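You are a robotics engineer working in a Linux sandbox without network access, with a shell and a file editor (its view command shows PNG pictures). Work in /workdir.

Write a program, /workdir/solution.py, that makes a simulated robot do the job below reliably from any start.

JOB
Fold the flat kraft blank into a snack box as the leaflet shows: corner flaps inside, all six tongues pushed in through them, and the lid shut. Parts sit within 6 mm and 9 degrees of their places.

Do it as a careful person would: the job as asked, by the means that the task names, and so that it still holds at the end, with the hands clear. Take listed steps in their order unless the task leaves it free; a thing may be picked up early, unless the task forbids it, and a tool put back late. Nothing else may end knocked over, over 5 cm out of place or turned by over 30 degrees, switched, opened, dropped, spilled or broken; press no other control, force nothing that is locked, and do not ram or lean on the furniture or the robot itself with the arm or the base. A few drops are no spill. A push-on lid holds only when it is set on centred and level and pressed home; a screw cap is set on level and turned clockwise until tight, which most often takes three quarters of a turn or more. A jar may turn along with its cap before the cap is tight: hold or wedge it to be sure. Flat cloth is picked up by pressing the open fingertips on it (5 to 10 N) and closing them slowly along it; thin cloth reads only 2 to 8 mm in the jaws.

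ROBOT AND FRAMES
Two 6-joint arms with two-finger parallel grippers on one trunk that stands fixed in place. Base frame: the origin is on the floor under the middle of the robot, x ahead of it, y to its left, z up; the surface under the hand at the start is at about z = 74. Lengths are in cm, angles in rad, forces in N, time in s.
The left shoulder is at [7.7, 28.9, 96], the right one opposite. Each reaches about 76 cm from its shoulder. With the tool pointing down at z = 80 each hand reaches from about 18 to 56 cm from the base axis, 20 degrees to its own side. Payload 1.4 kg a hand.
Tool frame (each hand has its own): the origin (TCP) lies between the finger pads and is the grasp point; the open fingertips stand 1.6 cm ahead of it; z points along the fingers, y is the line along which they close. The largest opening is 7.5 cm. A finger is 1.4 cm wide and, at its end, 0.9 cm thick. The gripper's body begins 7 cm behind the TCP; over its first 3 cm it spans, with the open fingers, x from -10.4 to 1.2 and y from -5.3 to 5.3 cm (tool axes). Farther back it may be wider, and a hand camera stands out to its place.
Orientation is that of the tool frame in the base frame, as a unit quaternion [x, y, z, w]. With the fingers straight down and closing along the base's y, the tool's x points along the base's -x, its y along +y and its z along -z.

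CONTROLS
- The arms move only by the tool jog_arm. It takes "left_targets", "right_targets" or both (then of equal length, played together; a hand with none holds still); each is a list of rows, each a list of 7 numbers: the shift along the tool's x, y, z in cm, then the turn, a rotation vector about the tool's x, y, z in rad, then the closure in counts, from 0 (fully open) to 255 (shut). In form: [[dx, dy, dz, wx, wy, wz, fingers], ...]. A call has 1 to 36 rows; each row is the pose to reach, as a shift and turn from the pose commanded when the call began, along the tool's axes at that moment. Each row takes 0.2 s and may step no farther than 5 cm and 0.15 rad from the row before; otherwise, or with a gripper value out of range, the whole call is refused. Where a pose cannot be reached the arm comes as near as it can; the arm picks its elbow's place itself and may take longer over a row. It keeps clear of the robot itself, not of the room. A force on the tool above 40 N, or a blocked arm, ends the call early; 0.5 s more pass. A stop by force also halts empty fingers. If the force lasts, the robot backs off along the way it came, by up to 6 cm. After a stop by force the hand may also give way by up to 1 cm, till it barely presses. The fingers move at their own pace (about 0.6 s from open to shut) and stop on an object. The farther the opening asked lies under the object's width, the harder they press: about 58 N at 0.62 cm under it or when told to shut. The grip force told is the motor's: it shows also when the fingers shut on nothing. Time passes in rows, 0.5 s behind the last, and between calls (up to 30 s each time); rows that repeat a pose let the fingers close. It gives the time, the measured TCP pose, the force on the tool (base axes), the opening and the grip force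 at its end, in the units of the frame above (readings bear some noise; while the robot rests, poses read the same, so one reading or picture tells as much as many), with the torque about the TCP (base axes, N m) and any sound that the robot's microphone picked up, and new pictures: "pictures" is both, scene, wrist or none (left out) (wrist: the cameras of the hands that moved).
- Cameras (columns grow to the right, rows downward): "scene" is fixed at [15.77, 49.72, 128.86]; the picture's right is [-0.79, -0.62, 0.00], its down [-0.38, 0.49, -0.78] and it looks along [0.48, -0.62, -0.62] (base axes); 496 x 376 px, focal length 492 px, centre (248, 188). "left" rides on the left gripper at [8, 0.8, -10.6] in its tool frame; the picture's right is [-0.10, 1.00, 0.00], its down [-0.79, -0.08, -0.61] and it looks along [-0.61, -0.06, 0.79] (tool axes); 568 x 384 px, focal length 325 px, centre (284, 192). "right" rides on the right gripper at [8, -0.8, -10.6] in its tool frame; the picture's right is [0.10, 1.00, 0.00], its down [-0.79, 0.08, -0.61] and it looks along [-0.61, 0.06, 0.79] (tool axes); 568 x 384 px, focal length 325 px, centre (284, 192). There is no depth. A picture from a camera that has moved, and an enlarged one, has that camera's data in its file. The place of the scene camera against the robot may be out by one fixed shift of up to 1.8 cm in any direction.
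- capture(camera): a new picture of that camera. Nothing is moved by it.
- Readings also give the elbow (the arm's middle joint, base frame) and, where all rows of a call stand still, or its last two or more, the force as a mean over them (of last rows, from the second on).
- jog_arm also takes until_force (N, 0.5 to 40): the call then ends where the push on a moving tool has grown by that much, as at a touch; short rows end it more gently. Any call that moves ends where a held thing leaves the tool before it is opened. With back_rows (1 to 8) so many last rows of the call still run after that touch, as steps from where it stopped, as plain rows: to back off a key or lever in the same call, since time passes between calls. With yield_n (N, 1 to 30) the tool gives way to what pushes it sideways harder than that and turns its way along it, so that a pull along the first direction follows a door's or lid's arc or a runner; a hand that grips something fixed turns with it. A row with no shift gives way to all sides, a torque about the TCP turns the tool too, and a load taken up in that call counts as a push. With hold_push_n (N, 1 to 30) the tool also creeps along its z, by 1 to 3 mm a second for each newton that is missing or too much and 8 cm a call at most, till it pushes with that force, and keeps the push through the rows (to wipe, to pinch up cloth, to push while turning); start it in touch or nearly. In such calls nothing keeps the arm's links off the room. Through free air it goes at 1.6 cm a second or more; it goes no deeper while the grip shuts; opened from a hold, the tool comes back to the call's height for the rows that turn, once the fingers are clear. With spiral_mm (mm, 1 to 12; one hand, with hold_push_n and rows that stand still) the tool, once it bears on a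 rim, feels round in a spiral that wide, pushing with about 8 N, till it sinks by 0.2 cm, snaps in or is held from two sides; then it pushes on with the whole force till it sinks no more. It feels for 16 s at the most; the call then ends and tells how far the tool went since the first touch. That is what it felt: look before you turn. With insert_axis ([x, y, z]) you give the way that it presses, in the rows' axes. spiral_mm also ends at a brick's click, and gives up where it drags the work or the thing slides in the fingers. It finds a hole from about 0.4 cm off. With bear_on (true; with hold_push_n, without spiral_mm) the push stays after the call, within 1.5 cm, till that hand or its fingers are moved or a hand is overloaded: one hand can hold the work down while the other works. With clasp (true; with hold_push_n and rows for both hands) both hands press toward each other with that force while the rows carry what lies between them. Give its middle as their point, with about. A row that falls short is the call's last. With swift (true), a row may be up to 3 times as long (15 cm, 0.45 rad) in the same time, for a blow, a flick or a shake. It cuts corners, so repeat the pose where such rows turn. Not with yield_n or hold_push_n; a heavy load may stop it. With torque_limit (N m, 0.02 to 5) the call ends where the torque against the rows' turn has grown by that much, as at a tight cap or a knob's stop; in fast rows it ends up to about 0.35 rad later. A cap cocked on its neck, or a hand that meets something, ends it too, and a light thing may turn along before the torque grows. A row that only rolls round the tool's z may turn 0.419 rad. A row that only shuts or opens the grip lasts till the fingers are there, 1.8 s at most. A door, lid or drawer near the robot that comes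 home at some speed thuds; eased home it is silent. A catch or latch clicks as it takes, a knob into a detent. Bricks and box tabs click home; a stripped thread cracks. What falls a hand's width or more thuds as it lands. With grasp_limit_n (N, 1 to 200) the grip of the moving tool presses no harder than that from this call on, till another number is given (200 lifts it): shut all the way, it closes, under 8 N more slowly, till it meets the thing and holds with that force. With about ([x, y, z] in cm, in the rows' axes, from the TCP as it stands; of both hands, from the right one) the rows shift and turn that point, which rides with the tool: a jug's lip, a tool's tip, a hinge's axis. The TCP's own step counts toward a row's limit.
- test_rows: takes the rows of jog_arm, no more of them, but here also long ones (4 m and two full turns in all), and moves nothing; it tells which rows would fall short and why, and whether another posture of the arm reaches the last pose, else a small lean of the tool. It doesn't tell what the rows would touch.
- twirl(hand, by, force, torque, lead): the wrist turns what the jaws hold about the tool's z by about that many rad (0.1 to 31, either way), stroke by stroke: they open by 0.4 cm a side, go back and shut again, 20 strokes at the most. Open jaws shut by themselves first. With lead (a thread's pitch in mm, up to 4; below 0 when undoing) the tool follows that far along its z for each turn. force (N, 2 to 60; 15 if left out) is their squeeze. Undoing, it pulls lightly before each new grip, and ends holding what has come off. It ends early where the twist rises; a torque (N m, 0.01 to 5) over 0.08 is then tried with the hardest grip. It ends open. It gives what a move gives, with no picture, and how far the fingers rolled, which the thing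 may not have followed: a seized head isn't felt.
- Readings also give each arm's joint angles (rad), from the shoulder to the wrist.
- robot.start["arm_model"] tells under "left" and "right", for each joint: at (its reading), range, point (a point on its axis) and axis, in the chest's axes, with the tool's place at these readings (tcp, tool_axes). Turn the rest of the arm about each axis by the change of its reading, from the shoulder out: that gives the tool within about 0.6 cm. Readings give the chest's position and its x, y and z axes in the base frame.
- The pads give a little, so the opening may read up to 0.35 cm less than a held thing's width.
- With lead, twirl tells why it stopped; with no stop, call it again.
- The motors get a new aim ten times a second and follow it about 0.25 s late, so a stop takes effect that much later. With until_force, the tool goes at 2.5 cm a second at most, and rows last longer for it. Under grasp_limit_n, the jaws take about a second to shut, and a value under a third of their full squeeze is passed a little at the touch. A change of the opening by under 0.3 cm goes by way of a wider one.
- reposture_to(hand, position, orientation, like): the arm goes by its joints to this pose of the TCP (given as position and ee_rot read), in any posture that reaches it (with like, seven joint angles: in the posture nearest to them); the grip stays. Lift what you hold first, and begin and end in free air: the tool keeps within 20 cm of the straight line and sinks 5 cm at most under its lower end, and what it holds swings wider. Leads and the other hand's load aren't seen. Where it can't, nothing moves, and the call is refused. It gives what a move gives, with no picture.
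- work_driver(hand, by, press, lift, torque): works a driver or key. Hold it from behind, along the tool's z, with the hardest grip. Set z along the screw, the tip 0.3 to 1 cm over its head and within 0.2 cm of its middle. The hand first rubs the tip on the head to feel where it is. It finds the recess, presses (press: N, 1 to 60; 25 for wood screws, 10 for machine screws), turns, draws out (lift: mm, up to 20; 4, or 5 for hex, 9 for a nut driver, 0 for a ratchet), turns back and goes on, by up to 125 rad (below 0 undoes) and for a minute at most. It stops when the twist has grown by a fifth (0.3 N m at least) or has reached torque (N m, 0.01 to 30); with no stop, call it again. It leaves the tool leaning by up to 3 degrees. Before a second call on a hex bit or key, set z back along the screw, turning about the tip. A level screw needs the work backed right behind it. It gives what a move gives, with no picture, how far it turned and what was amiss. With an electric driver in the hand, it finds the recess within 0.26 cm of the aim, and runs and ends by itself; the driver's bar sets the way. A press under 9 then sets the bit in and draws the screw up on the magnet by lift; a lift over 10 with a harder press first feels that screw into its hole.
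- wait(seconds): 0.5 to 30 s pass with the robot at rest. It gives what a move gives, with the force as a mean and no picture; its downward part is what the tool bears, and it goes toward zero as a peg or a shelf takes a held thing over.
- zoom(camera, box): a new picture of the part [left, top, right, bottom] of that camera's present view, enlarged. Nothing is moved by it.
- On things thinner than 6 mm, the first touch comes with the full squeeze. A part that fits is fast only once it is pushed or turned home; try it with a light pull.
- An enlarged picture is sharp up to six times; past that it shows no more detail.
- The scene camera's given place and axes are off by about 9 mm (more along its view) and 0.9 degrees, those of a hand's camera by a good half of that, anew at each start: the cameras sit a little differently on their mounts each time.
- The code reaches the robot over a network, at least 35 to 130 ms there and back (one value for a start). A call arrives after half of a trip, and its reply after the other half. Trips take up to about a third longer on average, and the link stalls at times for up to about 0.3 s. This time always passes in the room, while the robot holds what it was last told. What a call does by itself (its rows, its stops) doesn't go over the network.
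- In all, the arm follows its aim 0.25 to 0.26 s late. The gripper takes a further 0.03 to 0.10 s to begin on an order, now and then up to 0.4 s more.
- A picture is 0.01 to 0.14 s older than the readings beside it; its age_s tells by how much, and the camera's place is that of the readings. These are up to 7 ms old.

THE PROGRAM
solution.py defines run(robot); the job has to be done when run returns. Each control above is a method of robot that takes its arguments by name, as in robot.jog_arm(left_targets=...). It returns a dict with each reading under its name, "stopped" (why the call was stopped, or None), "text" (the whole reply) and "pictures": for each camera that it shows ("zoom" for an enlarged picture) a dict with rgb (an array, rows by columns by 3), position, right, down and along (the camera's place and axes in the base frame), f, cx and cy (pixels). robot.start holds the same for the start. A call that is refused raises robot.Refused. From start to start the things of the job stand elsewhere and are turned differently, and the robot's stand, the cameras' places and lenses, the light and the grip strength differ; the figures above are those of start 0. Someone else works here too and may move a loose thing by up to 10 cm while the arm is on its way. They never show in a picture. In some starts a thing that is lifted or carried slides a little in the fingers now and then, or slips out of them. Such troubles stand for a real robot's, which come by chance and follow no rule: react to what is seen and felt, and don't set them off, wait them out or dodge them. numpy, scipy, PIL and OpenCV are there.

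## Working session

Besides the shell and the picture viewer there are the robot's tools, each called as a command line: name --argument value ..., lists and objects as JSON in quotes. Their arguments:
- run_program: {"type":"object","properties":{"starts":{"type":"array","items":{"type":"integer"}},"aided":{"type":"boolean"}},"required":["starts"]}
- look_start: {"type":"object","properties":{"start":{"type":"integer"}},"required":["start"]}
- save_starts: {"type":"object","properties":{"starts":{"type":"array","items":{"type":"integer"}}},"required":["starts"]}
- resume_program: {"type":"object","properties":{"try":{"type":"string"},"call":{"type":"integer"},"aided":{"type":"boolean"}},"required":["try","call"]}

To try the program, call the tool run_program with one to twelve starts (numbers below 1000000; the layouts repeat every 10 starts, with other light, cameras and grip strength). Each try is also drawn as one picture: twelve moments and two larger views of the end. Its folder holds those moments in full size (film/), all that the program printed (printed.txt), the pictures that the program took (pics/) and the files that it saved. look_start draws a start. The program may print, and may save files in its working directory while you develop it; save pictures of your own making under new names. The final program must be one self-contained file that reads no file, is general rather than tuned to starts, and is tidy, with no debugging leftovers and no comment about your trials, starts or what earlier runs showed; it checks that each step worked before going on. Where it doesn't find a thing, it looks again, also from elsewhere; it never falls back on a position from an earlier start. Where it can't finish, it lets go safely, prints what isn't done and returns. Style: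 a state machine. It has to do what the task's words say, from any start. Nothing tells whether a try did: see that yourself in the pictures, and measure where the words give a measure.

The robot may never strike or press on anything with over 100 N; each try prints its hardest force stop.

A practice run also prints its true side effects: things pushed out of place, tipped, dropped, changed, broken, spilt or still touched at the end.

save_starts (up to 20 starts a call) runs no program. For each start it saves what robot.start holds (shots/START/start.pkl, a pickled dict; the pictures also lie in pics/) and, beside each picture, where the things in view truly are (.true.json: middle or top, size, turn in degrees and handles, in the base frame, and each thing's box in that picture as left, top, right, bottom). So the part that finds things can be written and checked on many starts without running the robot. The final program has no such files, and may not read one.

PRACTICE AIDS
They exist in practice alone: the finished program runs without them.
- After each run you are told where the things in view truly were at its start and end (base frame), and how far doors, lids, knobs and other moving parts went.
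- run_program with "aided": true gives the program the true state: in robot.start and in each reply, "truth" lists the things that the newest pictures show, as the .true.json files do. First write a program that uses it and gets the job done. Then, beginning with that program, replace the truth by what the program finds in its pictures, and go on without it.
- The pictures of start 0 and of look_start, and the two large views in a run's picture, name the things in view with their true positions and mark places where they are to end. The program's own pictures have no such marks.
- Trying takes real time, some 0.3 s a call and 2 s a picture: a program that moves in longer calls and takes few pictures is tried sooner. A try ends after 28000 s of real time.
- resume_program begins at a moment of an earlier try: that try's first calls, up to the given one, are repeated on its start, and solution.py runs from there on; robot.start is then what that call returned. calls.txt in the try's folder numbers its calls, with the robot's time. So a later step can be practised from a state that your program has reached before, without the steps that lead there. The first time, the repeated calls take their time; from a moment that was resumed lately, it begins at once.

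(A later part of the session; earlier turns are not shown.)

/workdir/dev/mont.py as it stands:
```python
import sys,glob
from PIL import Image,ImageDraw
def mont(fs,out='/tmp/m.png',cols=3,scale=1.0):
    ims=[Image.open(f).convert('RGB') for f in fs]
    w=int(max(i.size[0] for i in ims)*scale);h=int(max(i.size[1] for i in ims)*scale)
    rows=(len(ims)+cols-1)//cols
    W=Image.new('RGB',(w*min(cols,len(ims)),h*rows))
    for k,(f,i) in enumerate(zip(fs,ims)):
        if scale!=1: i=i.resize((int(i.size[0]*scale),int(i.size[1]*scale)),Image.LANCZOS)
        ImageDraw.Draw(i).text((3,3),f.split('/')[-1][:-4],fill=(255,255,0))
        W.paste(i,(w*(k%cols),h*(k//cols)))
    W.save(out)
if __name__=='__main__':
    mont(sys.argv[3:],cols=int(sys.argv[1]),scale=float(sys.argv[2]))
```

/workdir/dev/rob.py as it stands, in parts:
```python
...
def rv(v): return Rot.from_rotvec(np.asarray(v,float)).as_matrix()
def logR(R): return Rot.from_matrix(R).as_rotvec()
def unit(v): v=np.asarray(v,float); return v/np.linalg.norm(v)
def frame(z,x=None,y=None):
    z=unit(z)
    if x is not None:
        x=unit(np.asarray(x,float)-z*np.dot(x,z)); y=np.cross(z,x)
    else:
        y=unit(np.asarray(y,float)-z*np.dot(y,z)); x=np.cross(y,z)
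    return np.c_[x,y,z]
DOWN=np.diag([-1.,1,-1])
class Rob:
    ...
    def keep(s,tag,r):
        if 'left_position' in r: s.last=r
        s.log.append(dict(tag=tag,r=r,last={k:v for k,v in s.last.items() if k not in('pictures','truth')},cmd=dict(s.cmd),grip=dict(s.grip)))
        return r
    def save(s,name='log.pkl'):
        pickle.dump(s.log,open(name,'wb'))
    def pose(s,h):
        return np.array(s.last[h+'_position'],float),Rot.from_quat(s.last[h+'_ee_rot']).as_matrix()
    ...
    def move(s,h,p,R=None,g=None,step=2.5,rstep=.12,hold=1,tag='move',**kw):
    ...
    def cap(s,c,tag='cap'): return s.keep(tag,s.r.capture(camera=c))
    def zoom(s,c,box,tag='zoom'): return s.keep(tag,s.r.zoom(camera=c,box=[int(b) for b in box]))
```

run_program --starts '[0]'

```text
start 0: the program ran to its end; ended at 6 s after 2 calls; force stops 0; side effects: none; picture: runs/004_start0/film.png
truly, at the start (base frame, cm): kraft snack box middle [52.2, -5.7, 74.0], turned 25.0 degrees; kraft snack box left front tongue middle [43.4, -14.1, 75.0], turned to -0.0 degrees (shut 65.0, open 0.0); large gold collar middle [43.5, -30.0, 75.7], turned -90.0 degrees; kraft snack box left lid tongue middle [34.6, 10.1, 74.4], turned to -0.0 degrees (shut 36.0, open 0.0); kraft snack box left lid corner flap middle [33.3, 13.4, 74.3], turned to -0.0 degrees (shut 90.0, open 0.0); kraft snack box left front corner flap middle [47.1, -17.5, 74.7], turned to -0.0 degrees (shut 90.0, open 0.0); kraft snack box left back tongue middle [40.1, -7.0, 75.0], turned to -0.0 degrees (shut 65.0, open 0.0); kraft snack box left wall middle [43.2, -9.8, 74.7], turned to 12.0 degrees (shut 90.0, open 0.0); kraft snack box left lid skirt middle [36.5, 6.8, 74.3], turned to 12.0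 degrees (shut 90.0, open 0.0); kraft snack box lid lip middle [41.5, 17.2, 74.4], turned to 12.0 degrees (shut 90.0, open 0.0); kraft snack box lid middle [44.6, 10.6, 74.0], turned to -0.0 degrees (shut 90.0, open 0.0); kraft snack box left back corner flap middle [40.9, -1.5, 74.0], turned to 0.0 degrees (shut 90.0, open 0.0); kraft snack box front wall middle [55.9, -13.6, 74.7], turned to 12.0 degrees (shut 90.0, open 0.0); kraft snack box back wall middle [48.4, 2.4, 74.0], turned to -0.0 degrees (shut 90.0, open 0.0); kraft snack box right lid corner flap middle [49.7, 21.1, 74.3], turned to -0.0 degrees (shut 90.0, open 0.0); kraft snack box right lid tongue middle [51.4, 17.9, 74.4], turned to -0.0 degrees (shut 36.0, open 0.0)
truly, at the end (base frame, cm): kraft snack box middle [52.2, -5.7, 74.0], turned 25.0 degrees; large gold collar middle [43.5, -30.0, 75.7], turned -90.0 degrees; tower base middle [44.5, -49.5, 75.7], turned -90.0 degrees; kraft snack box lid lip middle [41.5, 17.2, 74.4], turned to 12.0 degrees (shut 90.0, open 0.0); kraft snack box left lid corner flap middle [33.3, 13.4, 74.3], turned to -0.0 degrees (shut 90.0, open 0.0); kraft tape roll middle [54.5, 34.5, 75.8], turned -90.0 degrees; kraft snack box left front corner flap middle [47.1, -17.5, 74.7], turned to -0.0 degrees (shut 90.0, open 0.0); kraft snack box left front tongue middle [43.4, -14.1, 75.0], turned to -0.0 degrees (shut 65.0, open 0.0); kraft snack box left lid tongue middle [34.6, 10.1, 74.4], turned to -0.0 degrees (shut 36.0, open 0.0); kraft snack box right lid tongue middle [51.4, 17.9, 74.4], turned to -0.0 degrees (shut 36.0, open 0.0); kraft snack box left wall middle [43.2, -9.8, 74.7], turned to 12.0 degrees (shut 90.0, open 0.0); kraft snack box lid middle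 [44.6, 10.6, 74.0], turned to -0.0 degrees (shut 90.0, open 0.0); kraft snack box left lid skirt middle [36.5, 6.8, 74.3], turned to 12.0 degrees (shut 90.0, open 0.0); kraft snack box left back tongue middle [40.1, -7.0, 75.0], turned to -0.0 degrees (shut 65.0, open 0.0); tape dispenser middle [57.4, 51.0, 78.5], turned -90.0 degrees; small gold collar middle [61.0, -32.5, 75.5], turned -90.0 degrees
truly, parts that move: kraft snack box left front tongue turns from 65 (shut) to 0 (open) degrees: -0 at the start, -0 to -0 on the way, -0 at the end; kraft snack box left lid tongue turns from 36 (shut) to 0 (open) degrees: -0 at the start, -0 to -0 on the way, -0 at the end; kraft snack box left lid corner flap turns from 90 (shut) to 0 (open) degrees: -0 at the start, -0 to -0 on the way, -0 at the end; kraft snack box left front corner flap turns from 90 (shut) to 0 (open) degrees: -0 at the start, -0 to -0 on the way, -0 at the end; kraft snack box left back tongue turns from 65 (shut) to 0 (open) degrees: -0 at the start, -0 to -0 on the way, -0 at the end; kraft snack box left wall turns from 90 (shut) to 0 (open) degrees: 12 at the start, 12 to 12 on the way, 12 at the end; kraft snack box left lid skirt turns from 90 (shut) to 0 (open) degrees: 12 at the start, 12 to 12 on the way, 12 at the end; kraft snack box lid lip turns from 90 (shut) to 0 (open) degrees: 12 at the start, 12 to 12 on the way, 12 at the end
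y [0.48 0.9  0.44 1.53 1.88 1.14] 28.941225072560396
x [ 0.59  0.99  0.44  1.51  1.82 -0.34] 26.427693458964516
y2 [ 0.66  0.89  0.39  1.54  1.79 -1.85] 24.677501514507327
x2 [0.68 1.01 0.13 1.54 2.2  2.06] 30.023823899098115
(array([0.46, 1.17, 0.5 , 1.37, 1.56, 0.02]), np.float64(16.84207011753132))
(array([0.28, 1.17, 0.5 , 1.45, 1.15, 0.62]), np.float64(16.334979706417343))
```

```bash
cd /workdir && cat > solution.py <<'EOF'
import sys,os,time
sys.path.insert(0,'/workdir/dev')
def run(robot):
    from rob import Rob,DOWN,rv,np,frame,unit
    import kin
    b=Rob(robot)
    cam=robot.start['pictures']['scene']
    def proj(P):
        d=P-cam['position']; z=d@cam['along']
        return cam['cx']+cam['f']*(d@cam['right'])/z,cam['cy']+cam['f']*(d@cam['down'])/z
    b.move('right',[30,-40,100],DOWN)
    P=np.array([45,10,120.])
    v=unit(cam['position']-P)
    z=unit([1,-.6,0]); z=unit(z-v*(z@v))
    for name,R in [('x',frame(z,x=-v)),('y',frame(z,y=v)),('y2',frame(z,y=-v))]:
        q,e=kin.ik('left',P,R); print(name,q,e)
        if e>.5: continue
        for g in (0,255):
            b.move('left',P,R,g=g,hold=4)
            u,w=proj(P+R@[-2,0,-10]); b.zoom('scene',[u-150,w-113,u+150,w+113],name)
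            u,w=proj(P+R@[0,0,-3]); b.zoom('scene',[u-56,w-42,u+56,w+42],name)
    b.move('left',[30,40,100],DOWN)
    b.cap('scene')
    yaw=np.radians(23); Rb=rv([0,0,yaw])
    for x in (-7,7):
        for y in (-7,7,21):
            u,w=proj(np.array([55.7,-.2,74])+Rb@[x,y,0]); b.zoom('scene',[u-50,w-38,u+50,w+38],'blank')
    b.save()
EOF
```

```text
(no output)
```

run_program --starts '[2]'

```text
start 2: the program crashed; ended at 8 s after 3 calls; force stops 0; side effects: none; picture: runs/005_start2/film.png
truly, at the start (base frame, cm): kraft snack box middle [55.7, -0.2, 74.0], turned 23.0 degrees; kraft snack box left lid tongue middle [38.7, 16.1, 74.4], turned to -0.0 degrees (shut 36.0, open 0.0); kraft snack box left lid corner flap middle [37.5, 19.5, 74.3], turned to -0.0 degrees (shut 90.0, open 0.0); kraft snack box left lid skirt middle [40.5, 12.8, 74.3], turned to 12.0 degrees (shut 90.0, open 0.0); kraft snack box lid lip middle [45.8, 23.0, 74.4], turned to 12.0 degrees (shut 90.0, open 0.0); kraft snack box lid middle [48.7, 16.3, 74.0], turned to -0.0 degrees (shut 90.0, open 0.0); kraft snack box left front tongue middle [46.6, -8.3, 75.0], turned to -0.0 degrees (shut 65.0, open 0.0); kraft snack box left back corner flap middle [44.6, 4.3, 74.0], turned to 0.0 degrees (shut 90.0, open 0.0); kraft snack box left front corner flap middle [50.2, -11.9, 74.7], turned to -0.0 degrees (shut 90.0, open 0.0); kraft snack box left wall middle [46.7, -4.1, 74.7], turned to 11.9 degrees (shut 90.0, open 0.0); kraft snack box left back tongue middle [43.6, -1.1, 75.0], turned to -0.0 degrees (shut 65.0, open 0.0); kraft snack box back wall middle [52.2, 8.0, 74.0], turned to -0.0 degrees (shut 90.0, open 0.0); large gold collar middle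 [53.5, -25.0, 75.7], turned -90.0 degrees; kraft snack box right lid tongue middle [55.7, 23.4, 74.4], turned to -0.0 degrees (shut 36.0, open 0.0); kraft snack box right lid corner flap middle [54.2, 26.6, 74.3], turned to -0.0 degrees (shut 90.0, open 0.0); kraft snack box right lid skirt middle [56.9, 19.8, 74.3], turned to 12.0 degrees (shut 90.0, open 0.0)
truly, at the end (base frame, cm): kraft snack box middle [55.7, -0.2, 74.0], turned 23.0 degrees; tower base middle [54.5, -44.5, 75.7], turned -90.0 degrees; large gold collar middle [53.5, -25.0, 75.7], turned -90.0 degrees; kraft snack box left front corner flap middle [50.2, -11.9, 74.7], turned to -0.0 degrees (shut 90.0, open 0.0); kraft snack box left front tongue middle [46.6, -8.3, 75.0], turned to -0.0 degrees (shut 65.0, open 0.0)
truly, parts that move: kraft snack box left lid tongue turns from 36 (shut) to 0 (open) degrees: -0 at the start, -0 to -0 on the way, -0 at the end; kraft snack box left lid corner flap turns from 90 (shut) to 0 (open) degrees: -0 at the start, -0 to -0 on the way, -0 at the end; kraft snack box left lid skirt turns from 90 (shut) to 0 (open) degrees: 12 at the start, 12 to 12 on the way, 12 at the end; kraft snack box lid lip turns from 90 (shut) to 0 (open) degrees: 12 at the start, 12 to 12 on the way, 12 at the end; kraft snack box lid turns from 90 (shut) to 0 (open) degrees: -0 at the start, -0 to -0 on the way, -0 at the end; kraft snack box left front tongue turns from 65 (shut) to 0 (open) degrees: -0 at the start, -0 to -0 on the way, -0 at the end; kraft snack box left back corner flap turns from 90 (shut) to 0 (open) degrees: 0 at the start, 0 to 0 on the way, 0 at the end; kraft snack box left front corner flap turns from 90 (shut) to 0 (open) degrees: -0 at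 the start, -0 to -0 on the way, -0 at the end
x [ 0.43 -0.29  2.23 -0.64  1.37 -0.32] 1.3772352228147736e-05
Traceback (most recent call last):
  File "solution.py", line 20, in run
    u,w=proj(P+R@[-2,0,-10]); b.zoom('scene',[u-150,w-113,u+150,w+113],name)
                              ~~~~~~^^^^^^^^^^^^^^^^^^^^^^^^^^^^^^^^^^^^^^^^
  File "/workdir/dev/rob.py", line 47, in zoom
    def zoom(s,c,box,tag='zoom'): return s.keep(tag,s.r.zoom(camera=c,box=[int(b) for b in box]))
                                                    ~~~~~~~~^^^^^^^^^^^^^^^^^^^^^^^^^^^^^^^^^^^^
Refused: -1 is not a number from 0 to 496
```

```bash
cd /workdir && python3 dev/mont.py 4 1 $(ls runs/005_start2/pics/*zoom.png | head -12); python3 -c "
import sys,glob; sys.path.insert(0,'dev')
from mont import mont
mont(sorted(glob.glob('runs/005_start2/pics/*zoom.png'))[-6:],'/tmp/m2.png',3,1.25)"
```

```text
ls: cannot access 'runs/005_start2/pics/*zoom.png': No such file or directory
Traceback (most recent call last):
  File "/workdir/dev/mont.py", line 14, in <module>
    mont(sys.argv[3:],cols=int(sys.argv[1]),scale=float(sys.argv[2]))
    ~~~~^^^^^^^^^^^^^^^^^^^^^^^^^^^^^^^^^^^^^^^^^^^^^^^^^^^^^^^^^^^^^
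  File "/workdir/dev/mont.py", line 5, in mont
    w=int(max(i.size[0] for i in ims)*scale);h=int(max(i.size[1] for i in ims)*scale)
          ~~~^^^^^^^^^^^^^^^^^^^^^^^^
ValueError: max() iterable argument is empty
Traceback (most recent call last):
  File "<string>", line 4, in <module>
    mont(sorted(glob.glob('runs/005_start2/pics/*zoom.png'))[-6:],'/tmp/m2.png',3,1.25)
    ~~~~^^^^^^^^^^^^^^^^^^^^^^^^^^^^^^^^^^^^^^^^^^^^^^^^^^^^^^^^^^^^^^^^^^^^^^^^^^^^^^^
  File "/workdir/dev/mont.py", line 5, in mont
    w=int(max(i.size[0] for i in ims)*scale);h=int(max(i.size[1] for i in ims)*scale)
          ~~~^^^^^^^^^^^^^^^^^^^^^^^^
ValueError: max() iterable argument is empty
```

View /tmp/m.png

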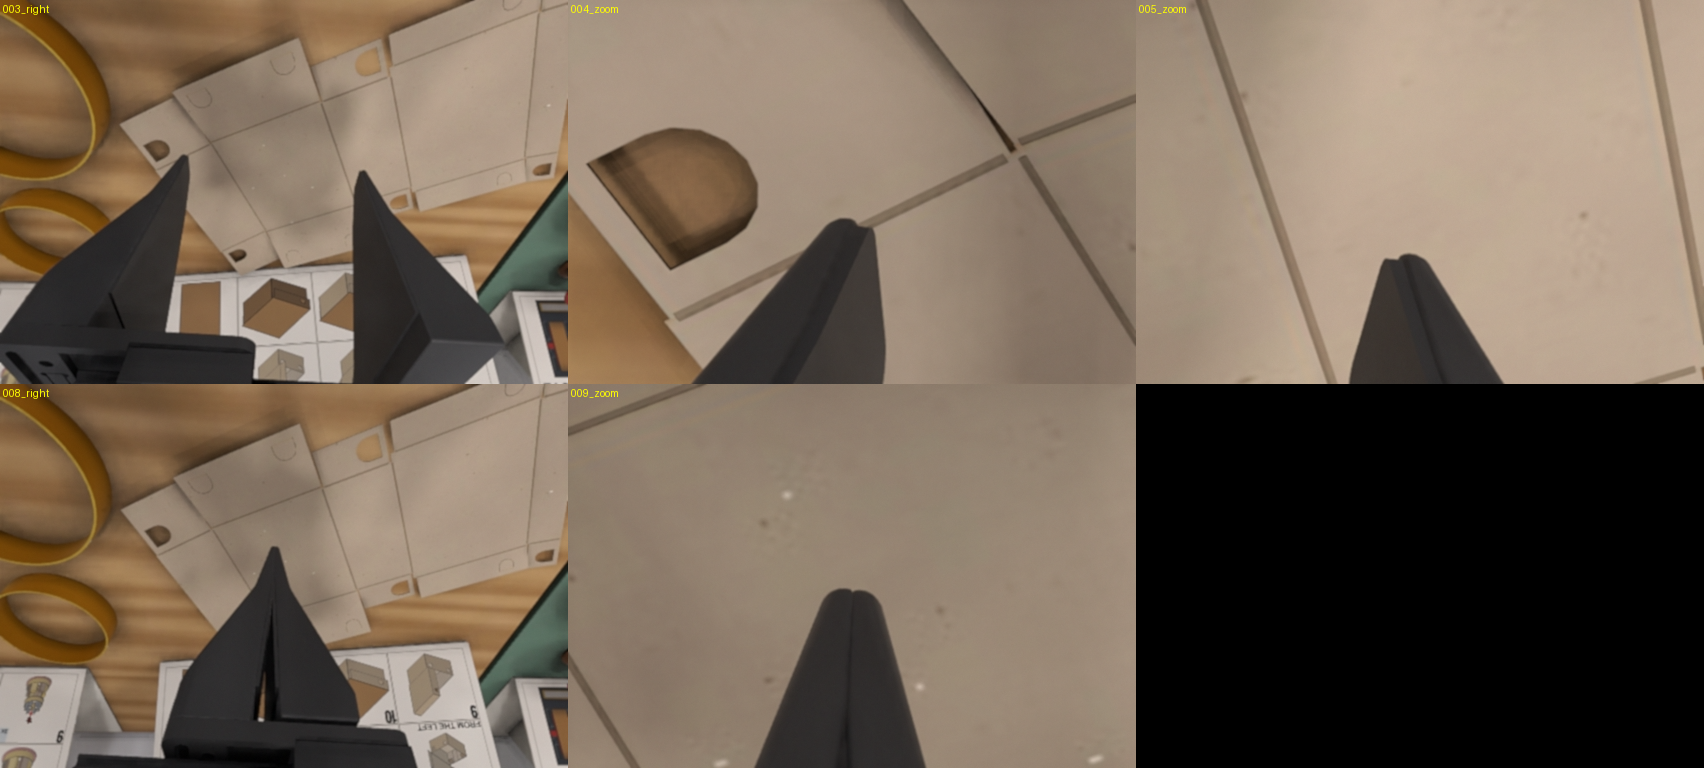

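View /tmp/m2.png

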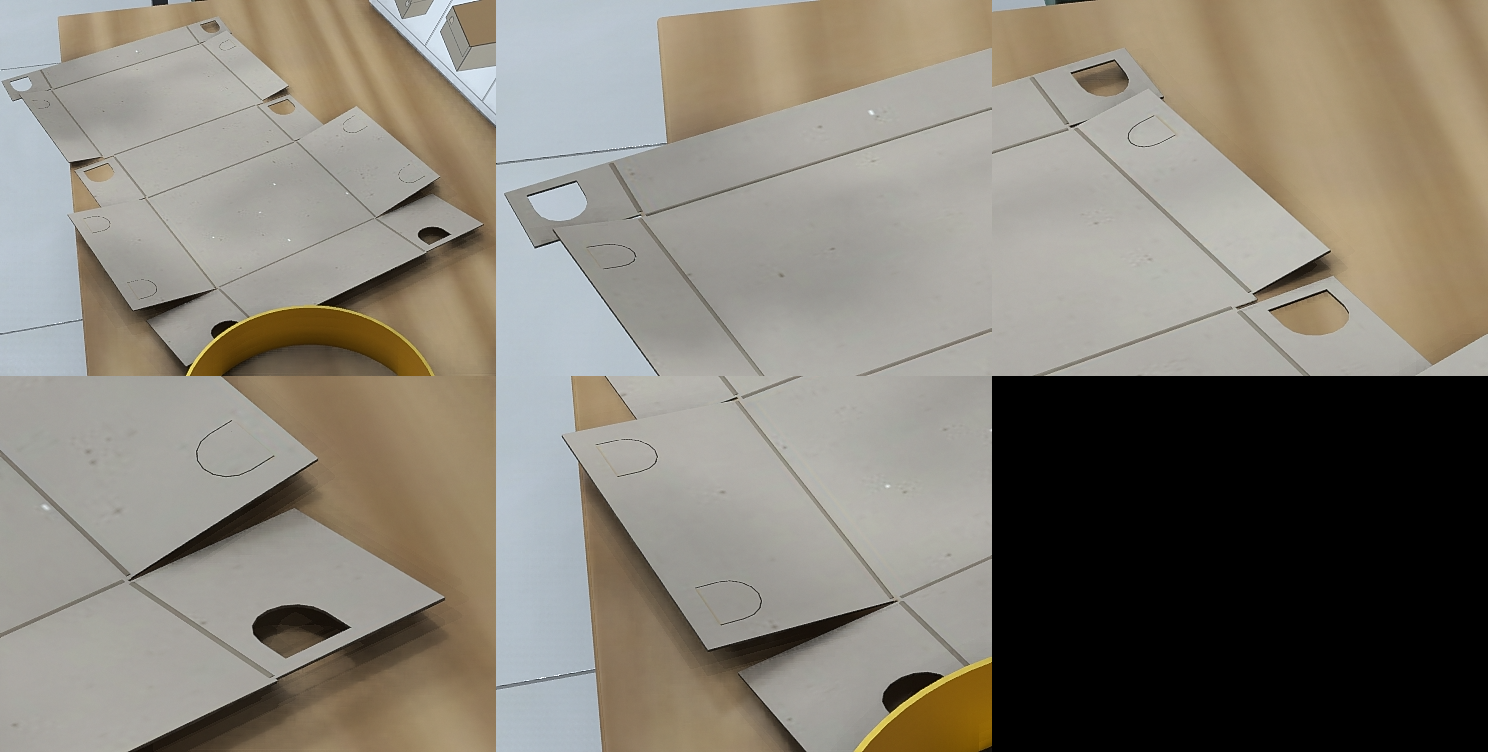

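```bash
cd /workdir && python3 - <<'EOF'
s=open('dev/rob.py').read()
s=s.replace("    def zoom(s,c,box,tag='zoom'): return s.keep(tag,s.r.zoom(camera=c,box=[int(b) for b in box]))",
"""    def zoom(s,c,box,tag='zoom'):
        H,W=s.r.start['pictures'][c]['rgb'].shape[:2] if c in s.r.start.get('pictures',{}) else ((376,496) if c=='scene' else (384,568))
        l,t,r,b=box; w=min(r-l,W); h=min(b-t,H); l=min(max(l,0),W-w); t=min(max(t,0),H-h)
        return s.keep(tag,s.r.zoom(camera=c,box=[int(l),int(t),int(l+w),int(t+h)]))""")
open('dev/rob.py','w').write(s)
s=open('solution.py').read()
s=s.replace("P=np.array([45,10,120.])","P=np.array([45,5,110.])").replace("[u-150,w-113,u+150,w+113]","[u-120,w-91,u+120,w+91]")
open('solution.py','w').write(s)
EOF
```

```text
(no output)
```

run_program --starts '[2]'

```text
start 2: the program ran to its end; ended at 21 s after 27 calls; force stops 0; side effects: none; picture: runs/006_start2/film.png
truly, at the start (base frame, cm): kraft snack box middle [55.7, -0.2, 74.0], turned 23.0 degrees; kraft snack box left lid tongue middle [38.7, 16.1, 74.4], turned to -0.0 degrees (shut 36.0, open 0.0); kraft snack box left lid corner flap middle [37.5, 19.5, 74.3], turned to -0.0 degrees (shut 90.0, open 0.0); kraft snack box left lid skirt middle [40.5, 12.8, 74.3], turned to 12.0 degrees (shut 90.0, open 0.0); kraft snack box lid lip middle [45.8, 23.0, 74.4], turned to 12.0 degrees (shut 90.0, open 0.0); kraft snack box lid middle [48.7, 16.3, 74.0], turned to -0.0 degrees (shut 90.0, open 0.0); kraft snack box left front tongue middle [46.6, -8.3, 75.0], turned to -0.0 degrees (shut 65.0, open 0.0); kraft snack box left back corner flap middle [44.6, 4.3, 74.0], turned to 0.0 degrees (shut 90.0, open 0.0); kraft snack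 box left front corner flap middle [50.2, -11.9, 74.7], turned to -0.0 degrees (shut 90.0, open 0.0); kraft snack box left wall middle [46.7, -4.1, 74.7], turned to 11.9 degrees (shut 90.0, open 0.0); kraft snack box left back tongue middle [43.6, -1.1, 75.0], turned to -0.0 degrees (shut 65.0, open 0.0); kraft snack box back wall middle [52.2, 8.0, 74.0], turned to -0.0 degrees (shut 90.0, open 0.0); large gold collar middle [53.5, -25.0, 75.7], turned -90.0 degrees; kraft snack box right lid tongue middle [55.7, 23.4, 74.4], turned to -0.0 degrees (shut 36.0, open 0.0); kraft snack box right lid corner flap middle [54.2, 26.6, 74.3], turned to -0.0 degrees (shut 90.0, open 0.0); kraft snack box right lid skirt middle [56.9, 19.8, 74.3], turned to 12.0 degrees (shut 90.0, open 0.0)
truly, at the end (base frame, cm): kraft snack box middle [55.7, -0.2, 74.0], turned 23.0 degrees; tower base middle [54.5, -44.5, 75.7], turned -90.0 degrees; kraft snack box left back tongue middle [43.6, -1.1, 75.0], turned to -0.0 degrees (shut 65.0, open 0.0); kraft snack box left back corner flap middle [44.6, 4.3, 74.0], turned to 0.0 degrees (shut 90.0, open 0.0); kraft snack box left wall middle [46.7, -4.1, 74.7], turned to 11.9 degrees (shut 90.0, open 0.0); kraft snack box left lid skirt middle [40.5, 12.8, 74.3], turned to 12.0 degrees (shut 90.0, open 0.0); kraft snack box back wall middle [52.2, 8.0, 74.0], turned to -0.0 degrees (shut 90.0, open 0.0); large gold collar middle [53.5, -25.0, 75.7], turned -90.0 degrees; kraft snack box left front tongue middle [46.6, -8.3, 75.0], turned to -0.0 degrees (shut 65.0, open 0.0); kraft snack box left lid tongue middle [38.7, 16.1, 74.4], turned to -0.0 degrees (shut 36.0, open 0.0); kraft snack box lid middle [48.7, 16.3, 74.0], turned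 to -0.0 degrees (shut 90.0, open 0.0); kraft snack box left lid corner flap middle [37.5, 19.5, 74.3], turned to -0.0 degrees (shut 90.0, open 0.0); kraft snack box right back corner flap middle [60.2, 10.9, 74.0], turned to 0.0 degrees (shut 90.0, open 0.0); kraft snack box left front corner flap middle [50.2, -11.9, 74.7], turned to -0.0 degrees (shut 90.0, open 0.0); kraft snack box lid lip middle [45.8, 23.0, 74.4], turned to 12.0 degrees (shut 90.0, open 0.0); kraft snack box right lid skirt middle [56.9, 19.8, 74.3], turned to 12.0 degrees (shut 90.0, open 0.0)
truly, parts that move: kraft snack box left lid tongue turns from 36 (shut) to 0 (open) degrees: -0 at the start, -0 to -0 on the way, -0 at the end; kraft snack box left lid corner flap turns from 90 (shut) to 0 (open) degrees: -0 at the start, -0 to -0 on the way, -0 at the end; kraft snack box left lid skirt turns from 90 (shut) to 0 (open) degrees: 12 at the start, 12 to 12 on the way, 12 at the end; kraft snack box lid lip turns from 90 (shut) to 0 (open) degrees: 12 at the start, 12 to 12 on the way, 12 at the end; kraft snack box lid turns from 90 (shut) to 0 (open) degrees: -0 at the start, -0 to -0 on the way, -0 at the end; kraft snack box left front tongue turns from 65 (shut) to 0 (open) degrees: -0 at the start, -0 to -0 on the way, -0 at the end; kraft snack box left back corner flap turns from 90 (shut) to 0 (open) degrees: 0 at the start, 0 to 0 on the way, 0 at the end; kraft snack box left front corner flap turns from 90 (shut) to 0 (open) degrees: -0 at the start, -0 to -0 on the way, -0 at the end
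x [ 0.58 -0.02  2.45 -1.12  1.54 -0.28] 1.937583044008019e-05
y [ 0.68  0.2   2.48 -1.38  1.63 -1.88] 0.0002300049410046419
y2 [ 0.41  0.12  2.45 -1.27  1.37  1.34] 0.0008594319530329727
```

```bash
cd /workdir && rm /tmp/m.png /tmp/m2.png; python3 dev/mont.py 4 1 $(ls runs/006_start2/pics/*zoom.png | head -12); python3 -c "
import sys,glob; sys.path.insert(0,'dev')
from mont import mont
mont(sorted(glob.glob('runs/006_start2/pics/*zoom.png'))[-6:],'/tmp/m2.png',3,1.25)"
```

```text
(no output)
```

View /tmp/m.png

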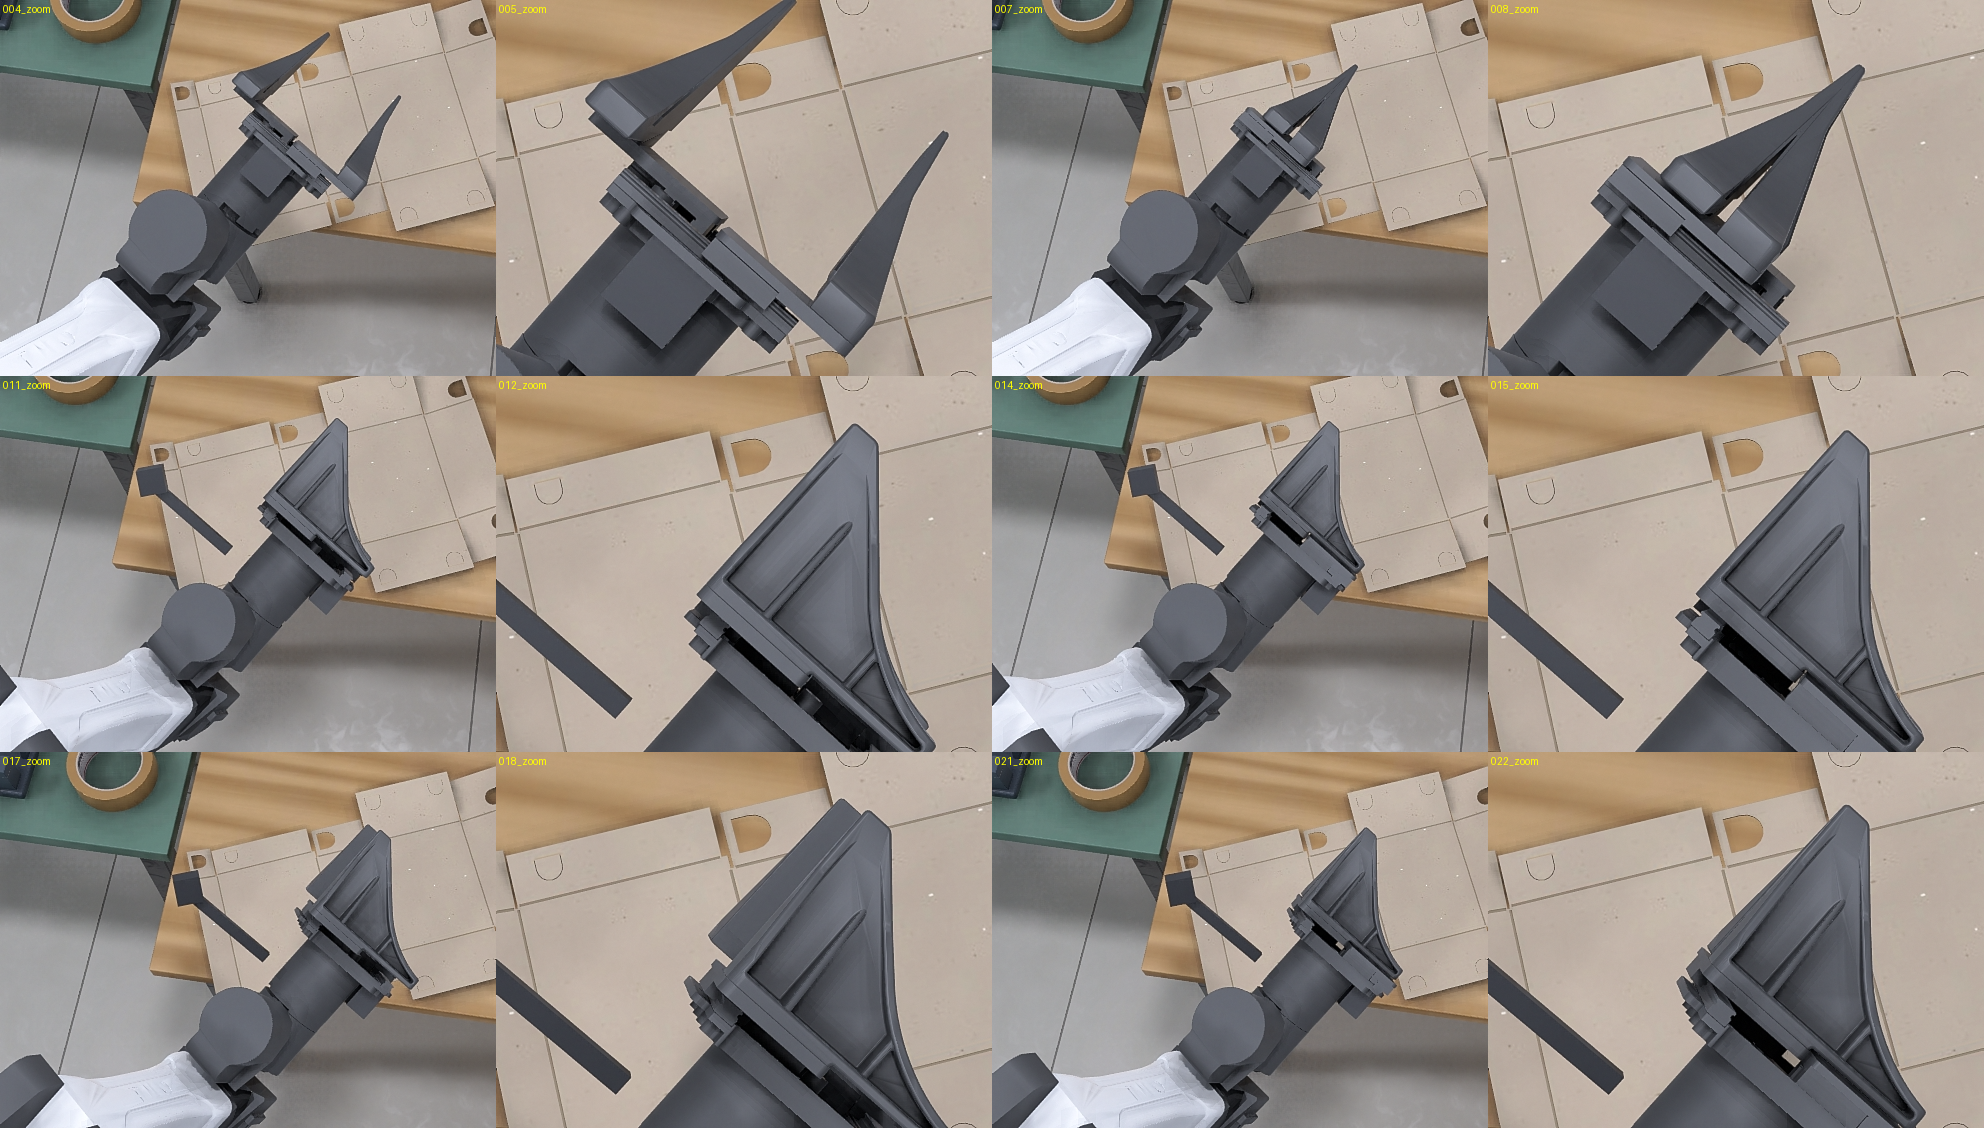

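View /tmp/m2.png

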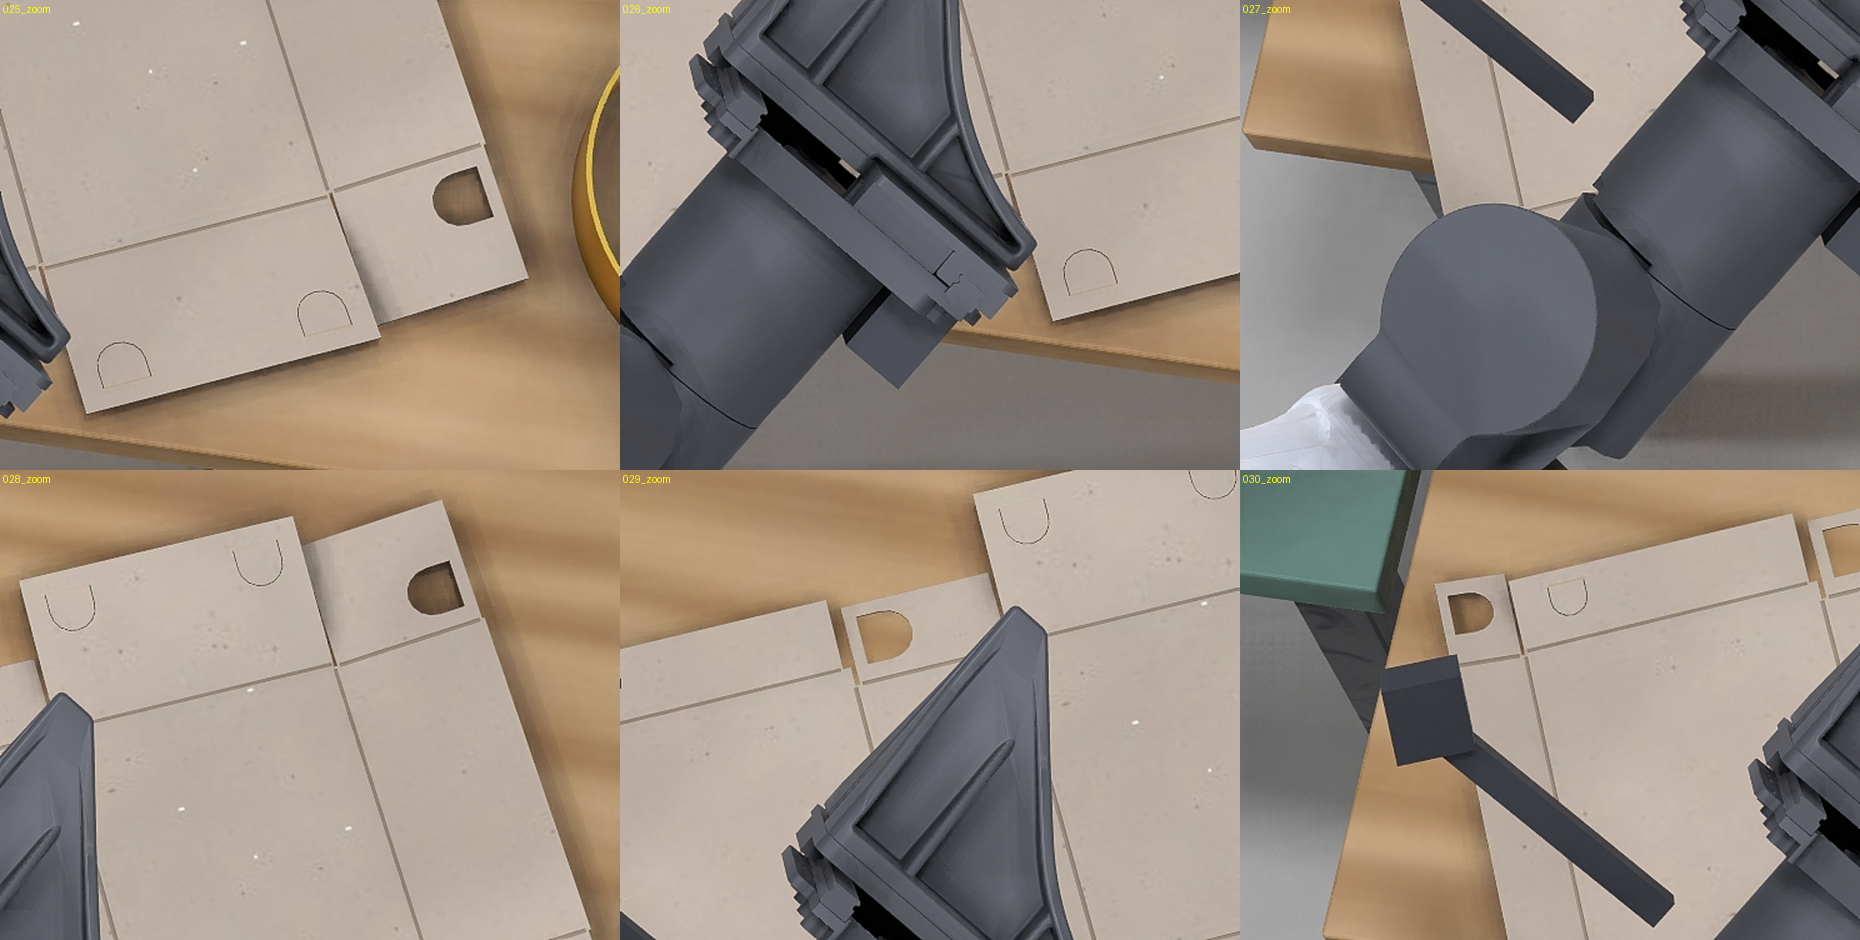

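```bash
cd /workdir && cat runs/006_start2/calls.txt | tail -12; python3 - <<'EOF'
import pickle,numpy as np
L=pickle.load(open('runs/006_start2/log.pkl','rb'))
for e in L[-11:-6]:
    print(e['tag'],e['r']['text'][:600],e['cmd']['left'][0]);print()
EOF
ls runs/006_start2/pics
```

```text
16 17.8 s zoom
17 19.8 s jog_arm
18 19.8 s zoom
19 19.9 s zoom
20 20.6 s jog_arm
21 20.6 s capture
22 20.7 s zoom
23 20.8 s zoom
24 20.8 s zoom
25 20.9 s zoom
26 20.9 s zoom
27 20.9 s zoom
move time_s: 19.8
left_position: [45.04, 5.0, 110.0]
left_ee_rot: [0.59, 0.146, 0.517, 0.603]
left_force: [-1.0, -0.4, 1.1]
left_mean force: [-0.38, -0.04, 0.57]
left_moment: [0.0, 0.03, 0.0]
left_opening: 0.0
left_gripper_force: 35.7
left_joint angles: [0.672, 0.234, 0.0, 2.484, -1.412, 1.621, -2.051]
left_elbow: [12.37, 24.74, 121.36]
right_position: [30.15, -40.13, 100.1]
right_ee_rot: [0.002, 1.0, -0.005, 0.003]
right_force: [-0.5, 0.2, -0.6]
right_mean force: [-1.28, 0.61, -0.58]
right_moment: [-0.03, 0.0, -0.03]
right_opening: 7.51
right_gripper_force: 0.0
right_joint angles: [-0.337, 0.11, 0 [ 45.   5. 110.]

y2 2.07 times; it has an f, cx and cy of its own [ 45.   5. 110.]

y2 4.43 times; it has an f, cx and cy of its own [ 45.   5. 110.]

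move time_s: 20.6
left_position: [44.66, 5.26, 110.06]
left_ee_rot: [0.579, 0.144, 0.523, 0.609]
left_force: [-2.2, 1.6, 3.4]
left_moment: [0.08, 0.13, 0.02]
left_opening: 0.0
left_gripper_force: 35.3
left_joint angles: [0.674, 0.251, 0.0, 2.499, -1.473, 1.623, -2.054]
left_elbow: [12.5, 24.74, 121.49]
left hand out of reach, approached as far as the arm can: row 1 (row 1: joint 6 at its end (1 is at the shoulder); short by 1.9 cm and 0.087 rad)
right_position: [30.15, -40.13, 100.11]
right_ee_rot: [0.002, 1.0, -0.005, 0.003]
right_force: [0.0, 0.8, -0.1]
right_moment: [-0.06, 0.02, 0.04]
right_ope [ 30.  40. 100.]

cap taken [ 30.  40. 100.]

000_left.json
000_left.png
000_right.json
000_right.png
000_scene.json
000_scene.png
004_zoom.json
004_zoom.png
005_zoom.json
005_zoom.png
007_zoom.json
007_zoom.png
008_zoom.json
008_zoom.png
011_zoom.json
011_zoom.png
012_zoom.json
012_zoom.png
014_zoom.json
014_zoom.png
015_zoom.json
015_zoom.png
017_zoom.json
017_zoom.png
018_zoom.json
018_zoom.png
021_zoom.json
021_zoom.png
022_zoom.json
022_zoom.png
024_scene.json
024_scene.png
025_zoom.json
025_zoom.png
026_zoom.json
026_zoom.png
027_zoom.json
027_zoom.png
028_zoom.json
028_zoom.png
029_zoom.json
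029_zoom.png
030_zoom.json
030_zoom.png
```

```bash
cd /workdir && python3 - <<'EOF'
s=open('dev/rob.py').read()
s+='''    def path(s,h,poses,g=None,hold=1,tag='path',**kw):
        """poses: list of (p,R) or (p,R,g) already within the row limits"""
        if g is not None: s.grip[h]=g
        poses=list(poses)+[poses[-1]]*hold
        for i in range(0,len(poses),36):
            p0,R0=s.cmd[h]; rows=[]
            for P in poses[i:i+36]:
                if len(P)>2: s.grip[h]=P[2]
                rows.append([*map(float,R0.T@(P[0]-p0)),*map(float,logR(R0.T@P[1])),int(s.grip[h])])
            r=s.r.jog_arm(**{h+'_targets':rows},**kw)
            s.cmd[h]=(np.array(P[0]),P[1])
            s.keep(tag,r)
            ex=[l for l in r['text'].split('\\n') if not l.startswith(('left_','right_','time_s','chest','left joints','right joints'))]
            if r['stopped'] or ex: print('NOTE',len(s.log)-1,tag,r['stopped'],ex)
            if r['stopped'] or 'out of reach' in r['text']:
                s.cmd[h]=s.pose(h); break
        return r
    def jmove(s,h,p,R,g=None,step=3.,rstep=.13,**kw):
        import kin
        q0,e=kin.ik(h,*s.cmd[h],kin.q6(s.q(h)))
        q1,e=kin.ik(h,np.asarray(p,float),R)
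        if e>.1: q1,e=kin.ik(h,np.asarray(p,float),R,q0)
        if e>.1: raise ValueError(f'unreachable {h} {p} {e} {q1}')
        n=1
        while True:
            P=[kin.fk(h,q0+(q1-q0)*k/n) for k in range(n+1)]
            if all(np.linalg.norm(a[0]-c[0])<step and np.linalg.norm(logR(a[1].T@c[1]))<rstep for a,c in zip(P,P[1:])): break
            n+=1
        return s.path(h,P[1:],g=g,**kw)
'''
open('dev/rob.py','w').write(s)
EOF
cat > solution.py <<'EOF'
import sys,os,time
sys.path.insert(0,'/workdir/dev')
def run(robot):
    from rob import Rob,DOWN,rv,np,frame,unit
    import kin
    b=Rob(robot)
    T={t['name']:t for t in robot.start['truth']}['kraft snack box']
    C=np.array(T['centre']); Rb=rv([0,0,np.radians(T['yaw'])])
    cam=robot.start['pictures']['scene']
    def proj(P):
        d=P-cam['position']; z=d@cam['along']
        return cam['cx']+cam['f']*(d@cam['right'])/z,cam['cy']+cam['f']*(d@cam['down'])/z
    b.jmove('right',[28,-42,100],DOWN); b.jmove('left',[28,42,100],DOWN)
    b.cap('scene')
    for x in (-7,7):
        for y in (-7,7,21):
            u,w=proj(C+Rb@[x,y,0]); b.zoom('scene',[u-45,w-34,u+45,w+34],'blank')
    rng=np.random.default_rng(0)
    for h in ('left','right'):
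        n=0
        while n<22:
            p=C+Rb@[rng.uniform(-12,8),rng.uniform(-8,18),rng.uniform(5,16)]
            az=rng.uniform(-np.pi,np.pi); tilt=rng.uniform(0,1.0)
            R=rv([np.cos(az)*tilt,np.sin(az)*tilt,0])@rv([0,0,rng.uniform(-np.pi,np.pi)])@DOWN
            q,e=kin.ik(h,p,R)
            if e>.05 or (q<kin.LO+.15).any() or (q>kin.HI-.15).any(): continue
            if min((p+R@[x,y,-7])[2] for x in (-10.4,1.2) for y in (-5.3,5.3))<79: continue
            al=R@[-.61,0,.79]; pc=p+R@[8,0,-10.6]
            if al[2]>-.5: continue
            hit=Rb.T@(pc+al*(74-pc[2])/al[2]-C)
            if abs(hit[0])>7 or not -6<hit[1]<18: continue
            if (p+R@[-10,0,-8])[0]>C[0]+8: continue
            pp,RR=b.cmd[h]
            b.jmove(h,p+[0,0,4],R,g=255) if kin.ik(h,p+[0,0,4],R,q)[1]<.05 else None
            b.jmove(h,p,R,g=255,hold=2); b.cap(h,'cal'); n+=1
            if kin.ik(h,p+[0,0,6],R,q)[1]<.05: b.jmove(h,p+[0,0,6],R)
        b.jmove(h,[28,42 if h=='left' else -42,100],DOWN)
    b.save()
EOF
```

```text
(no output)
```

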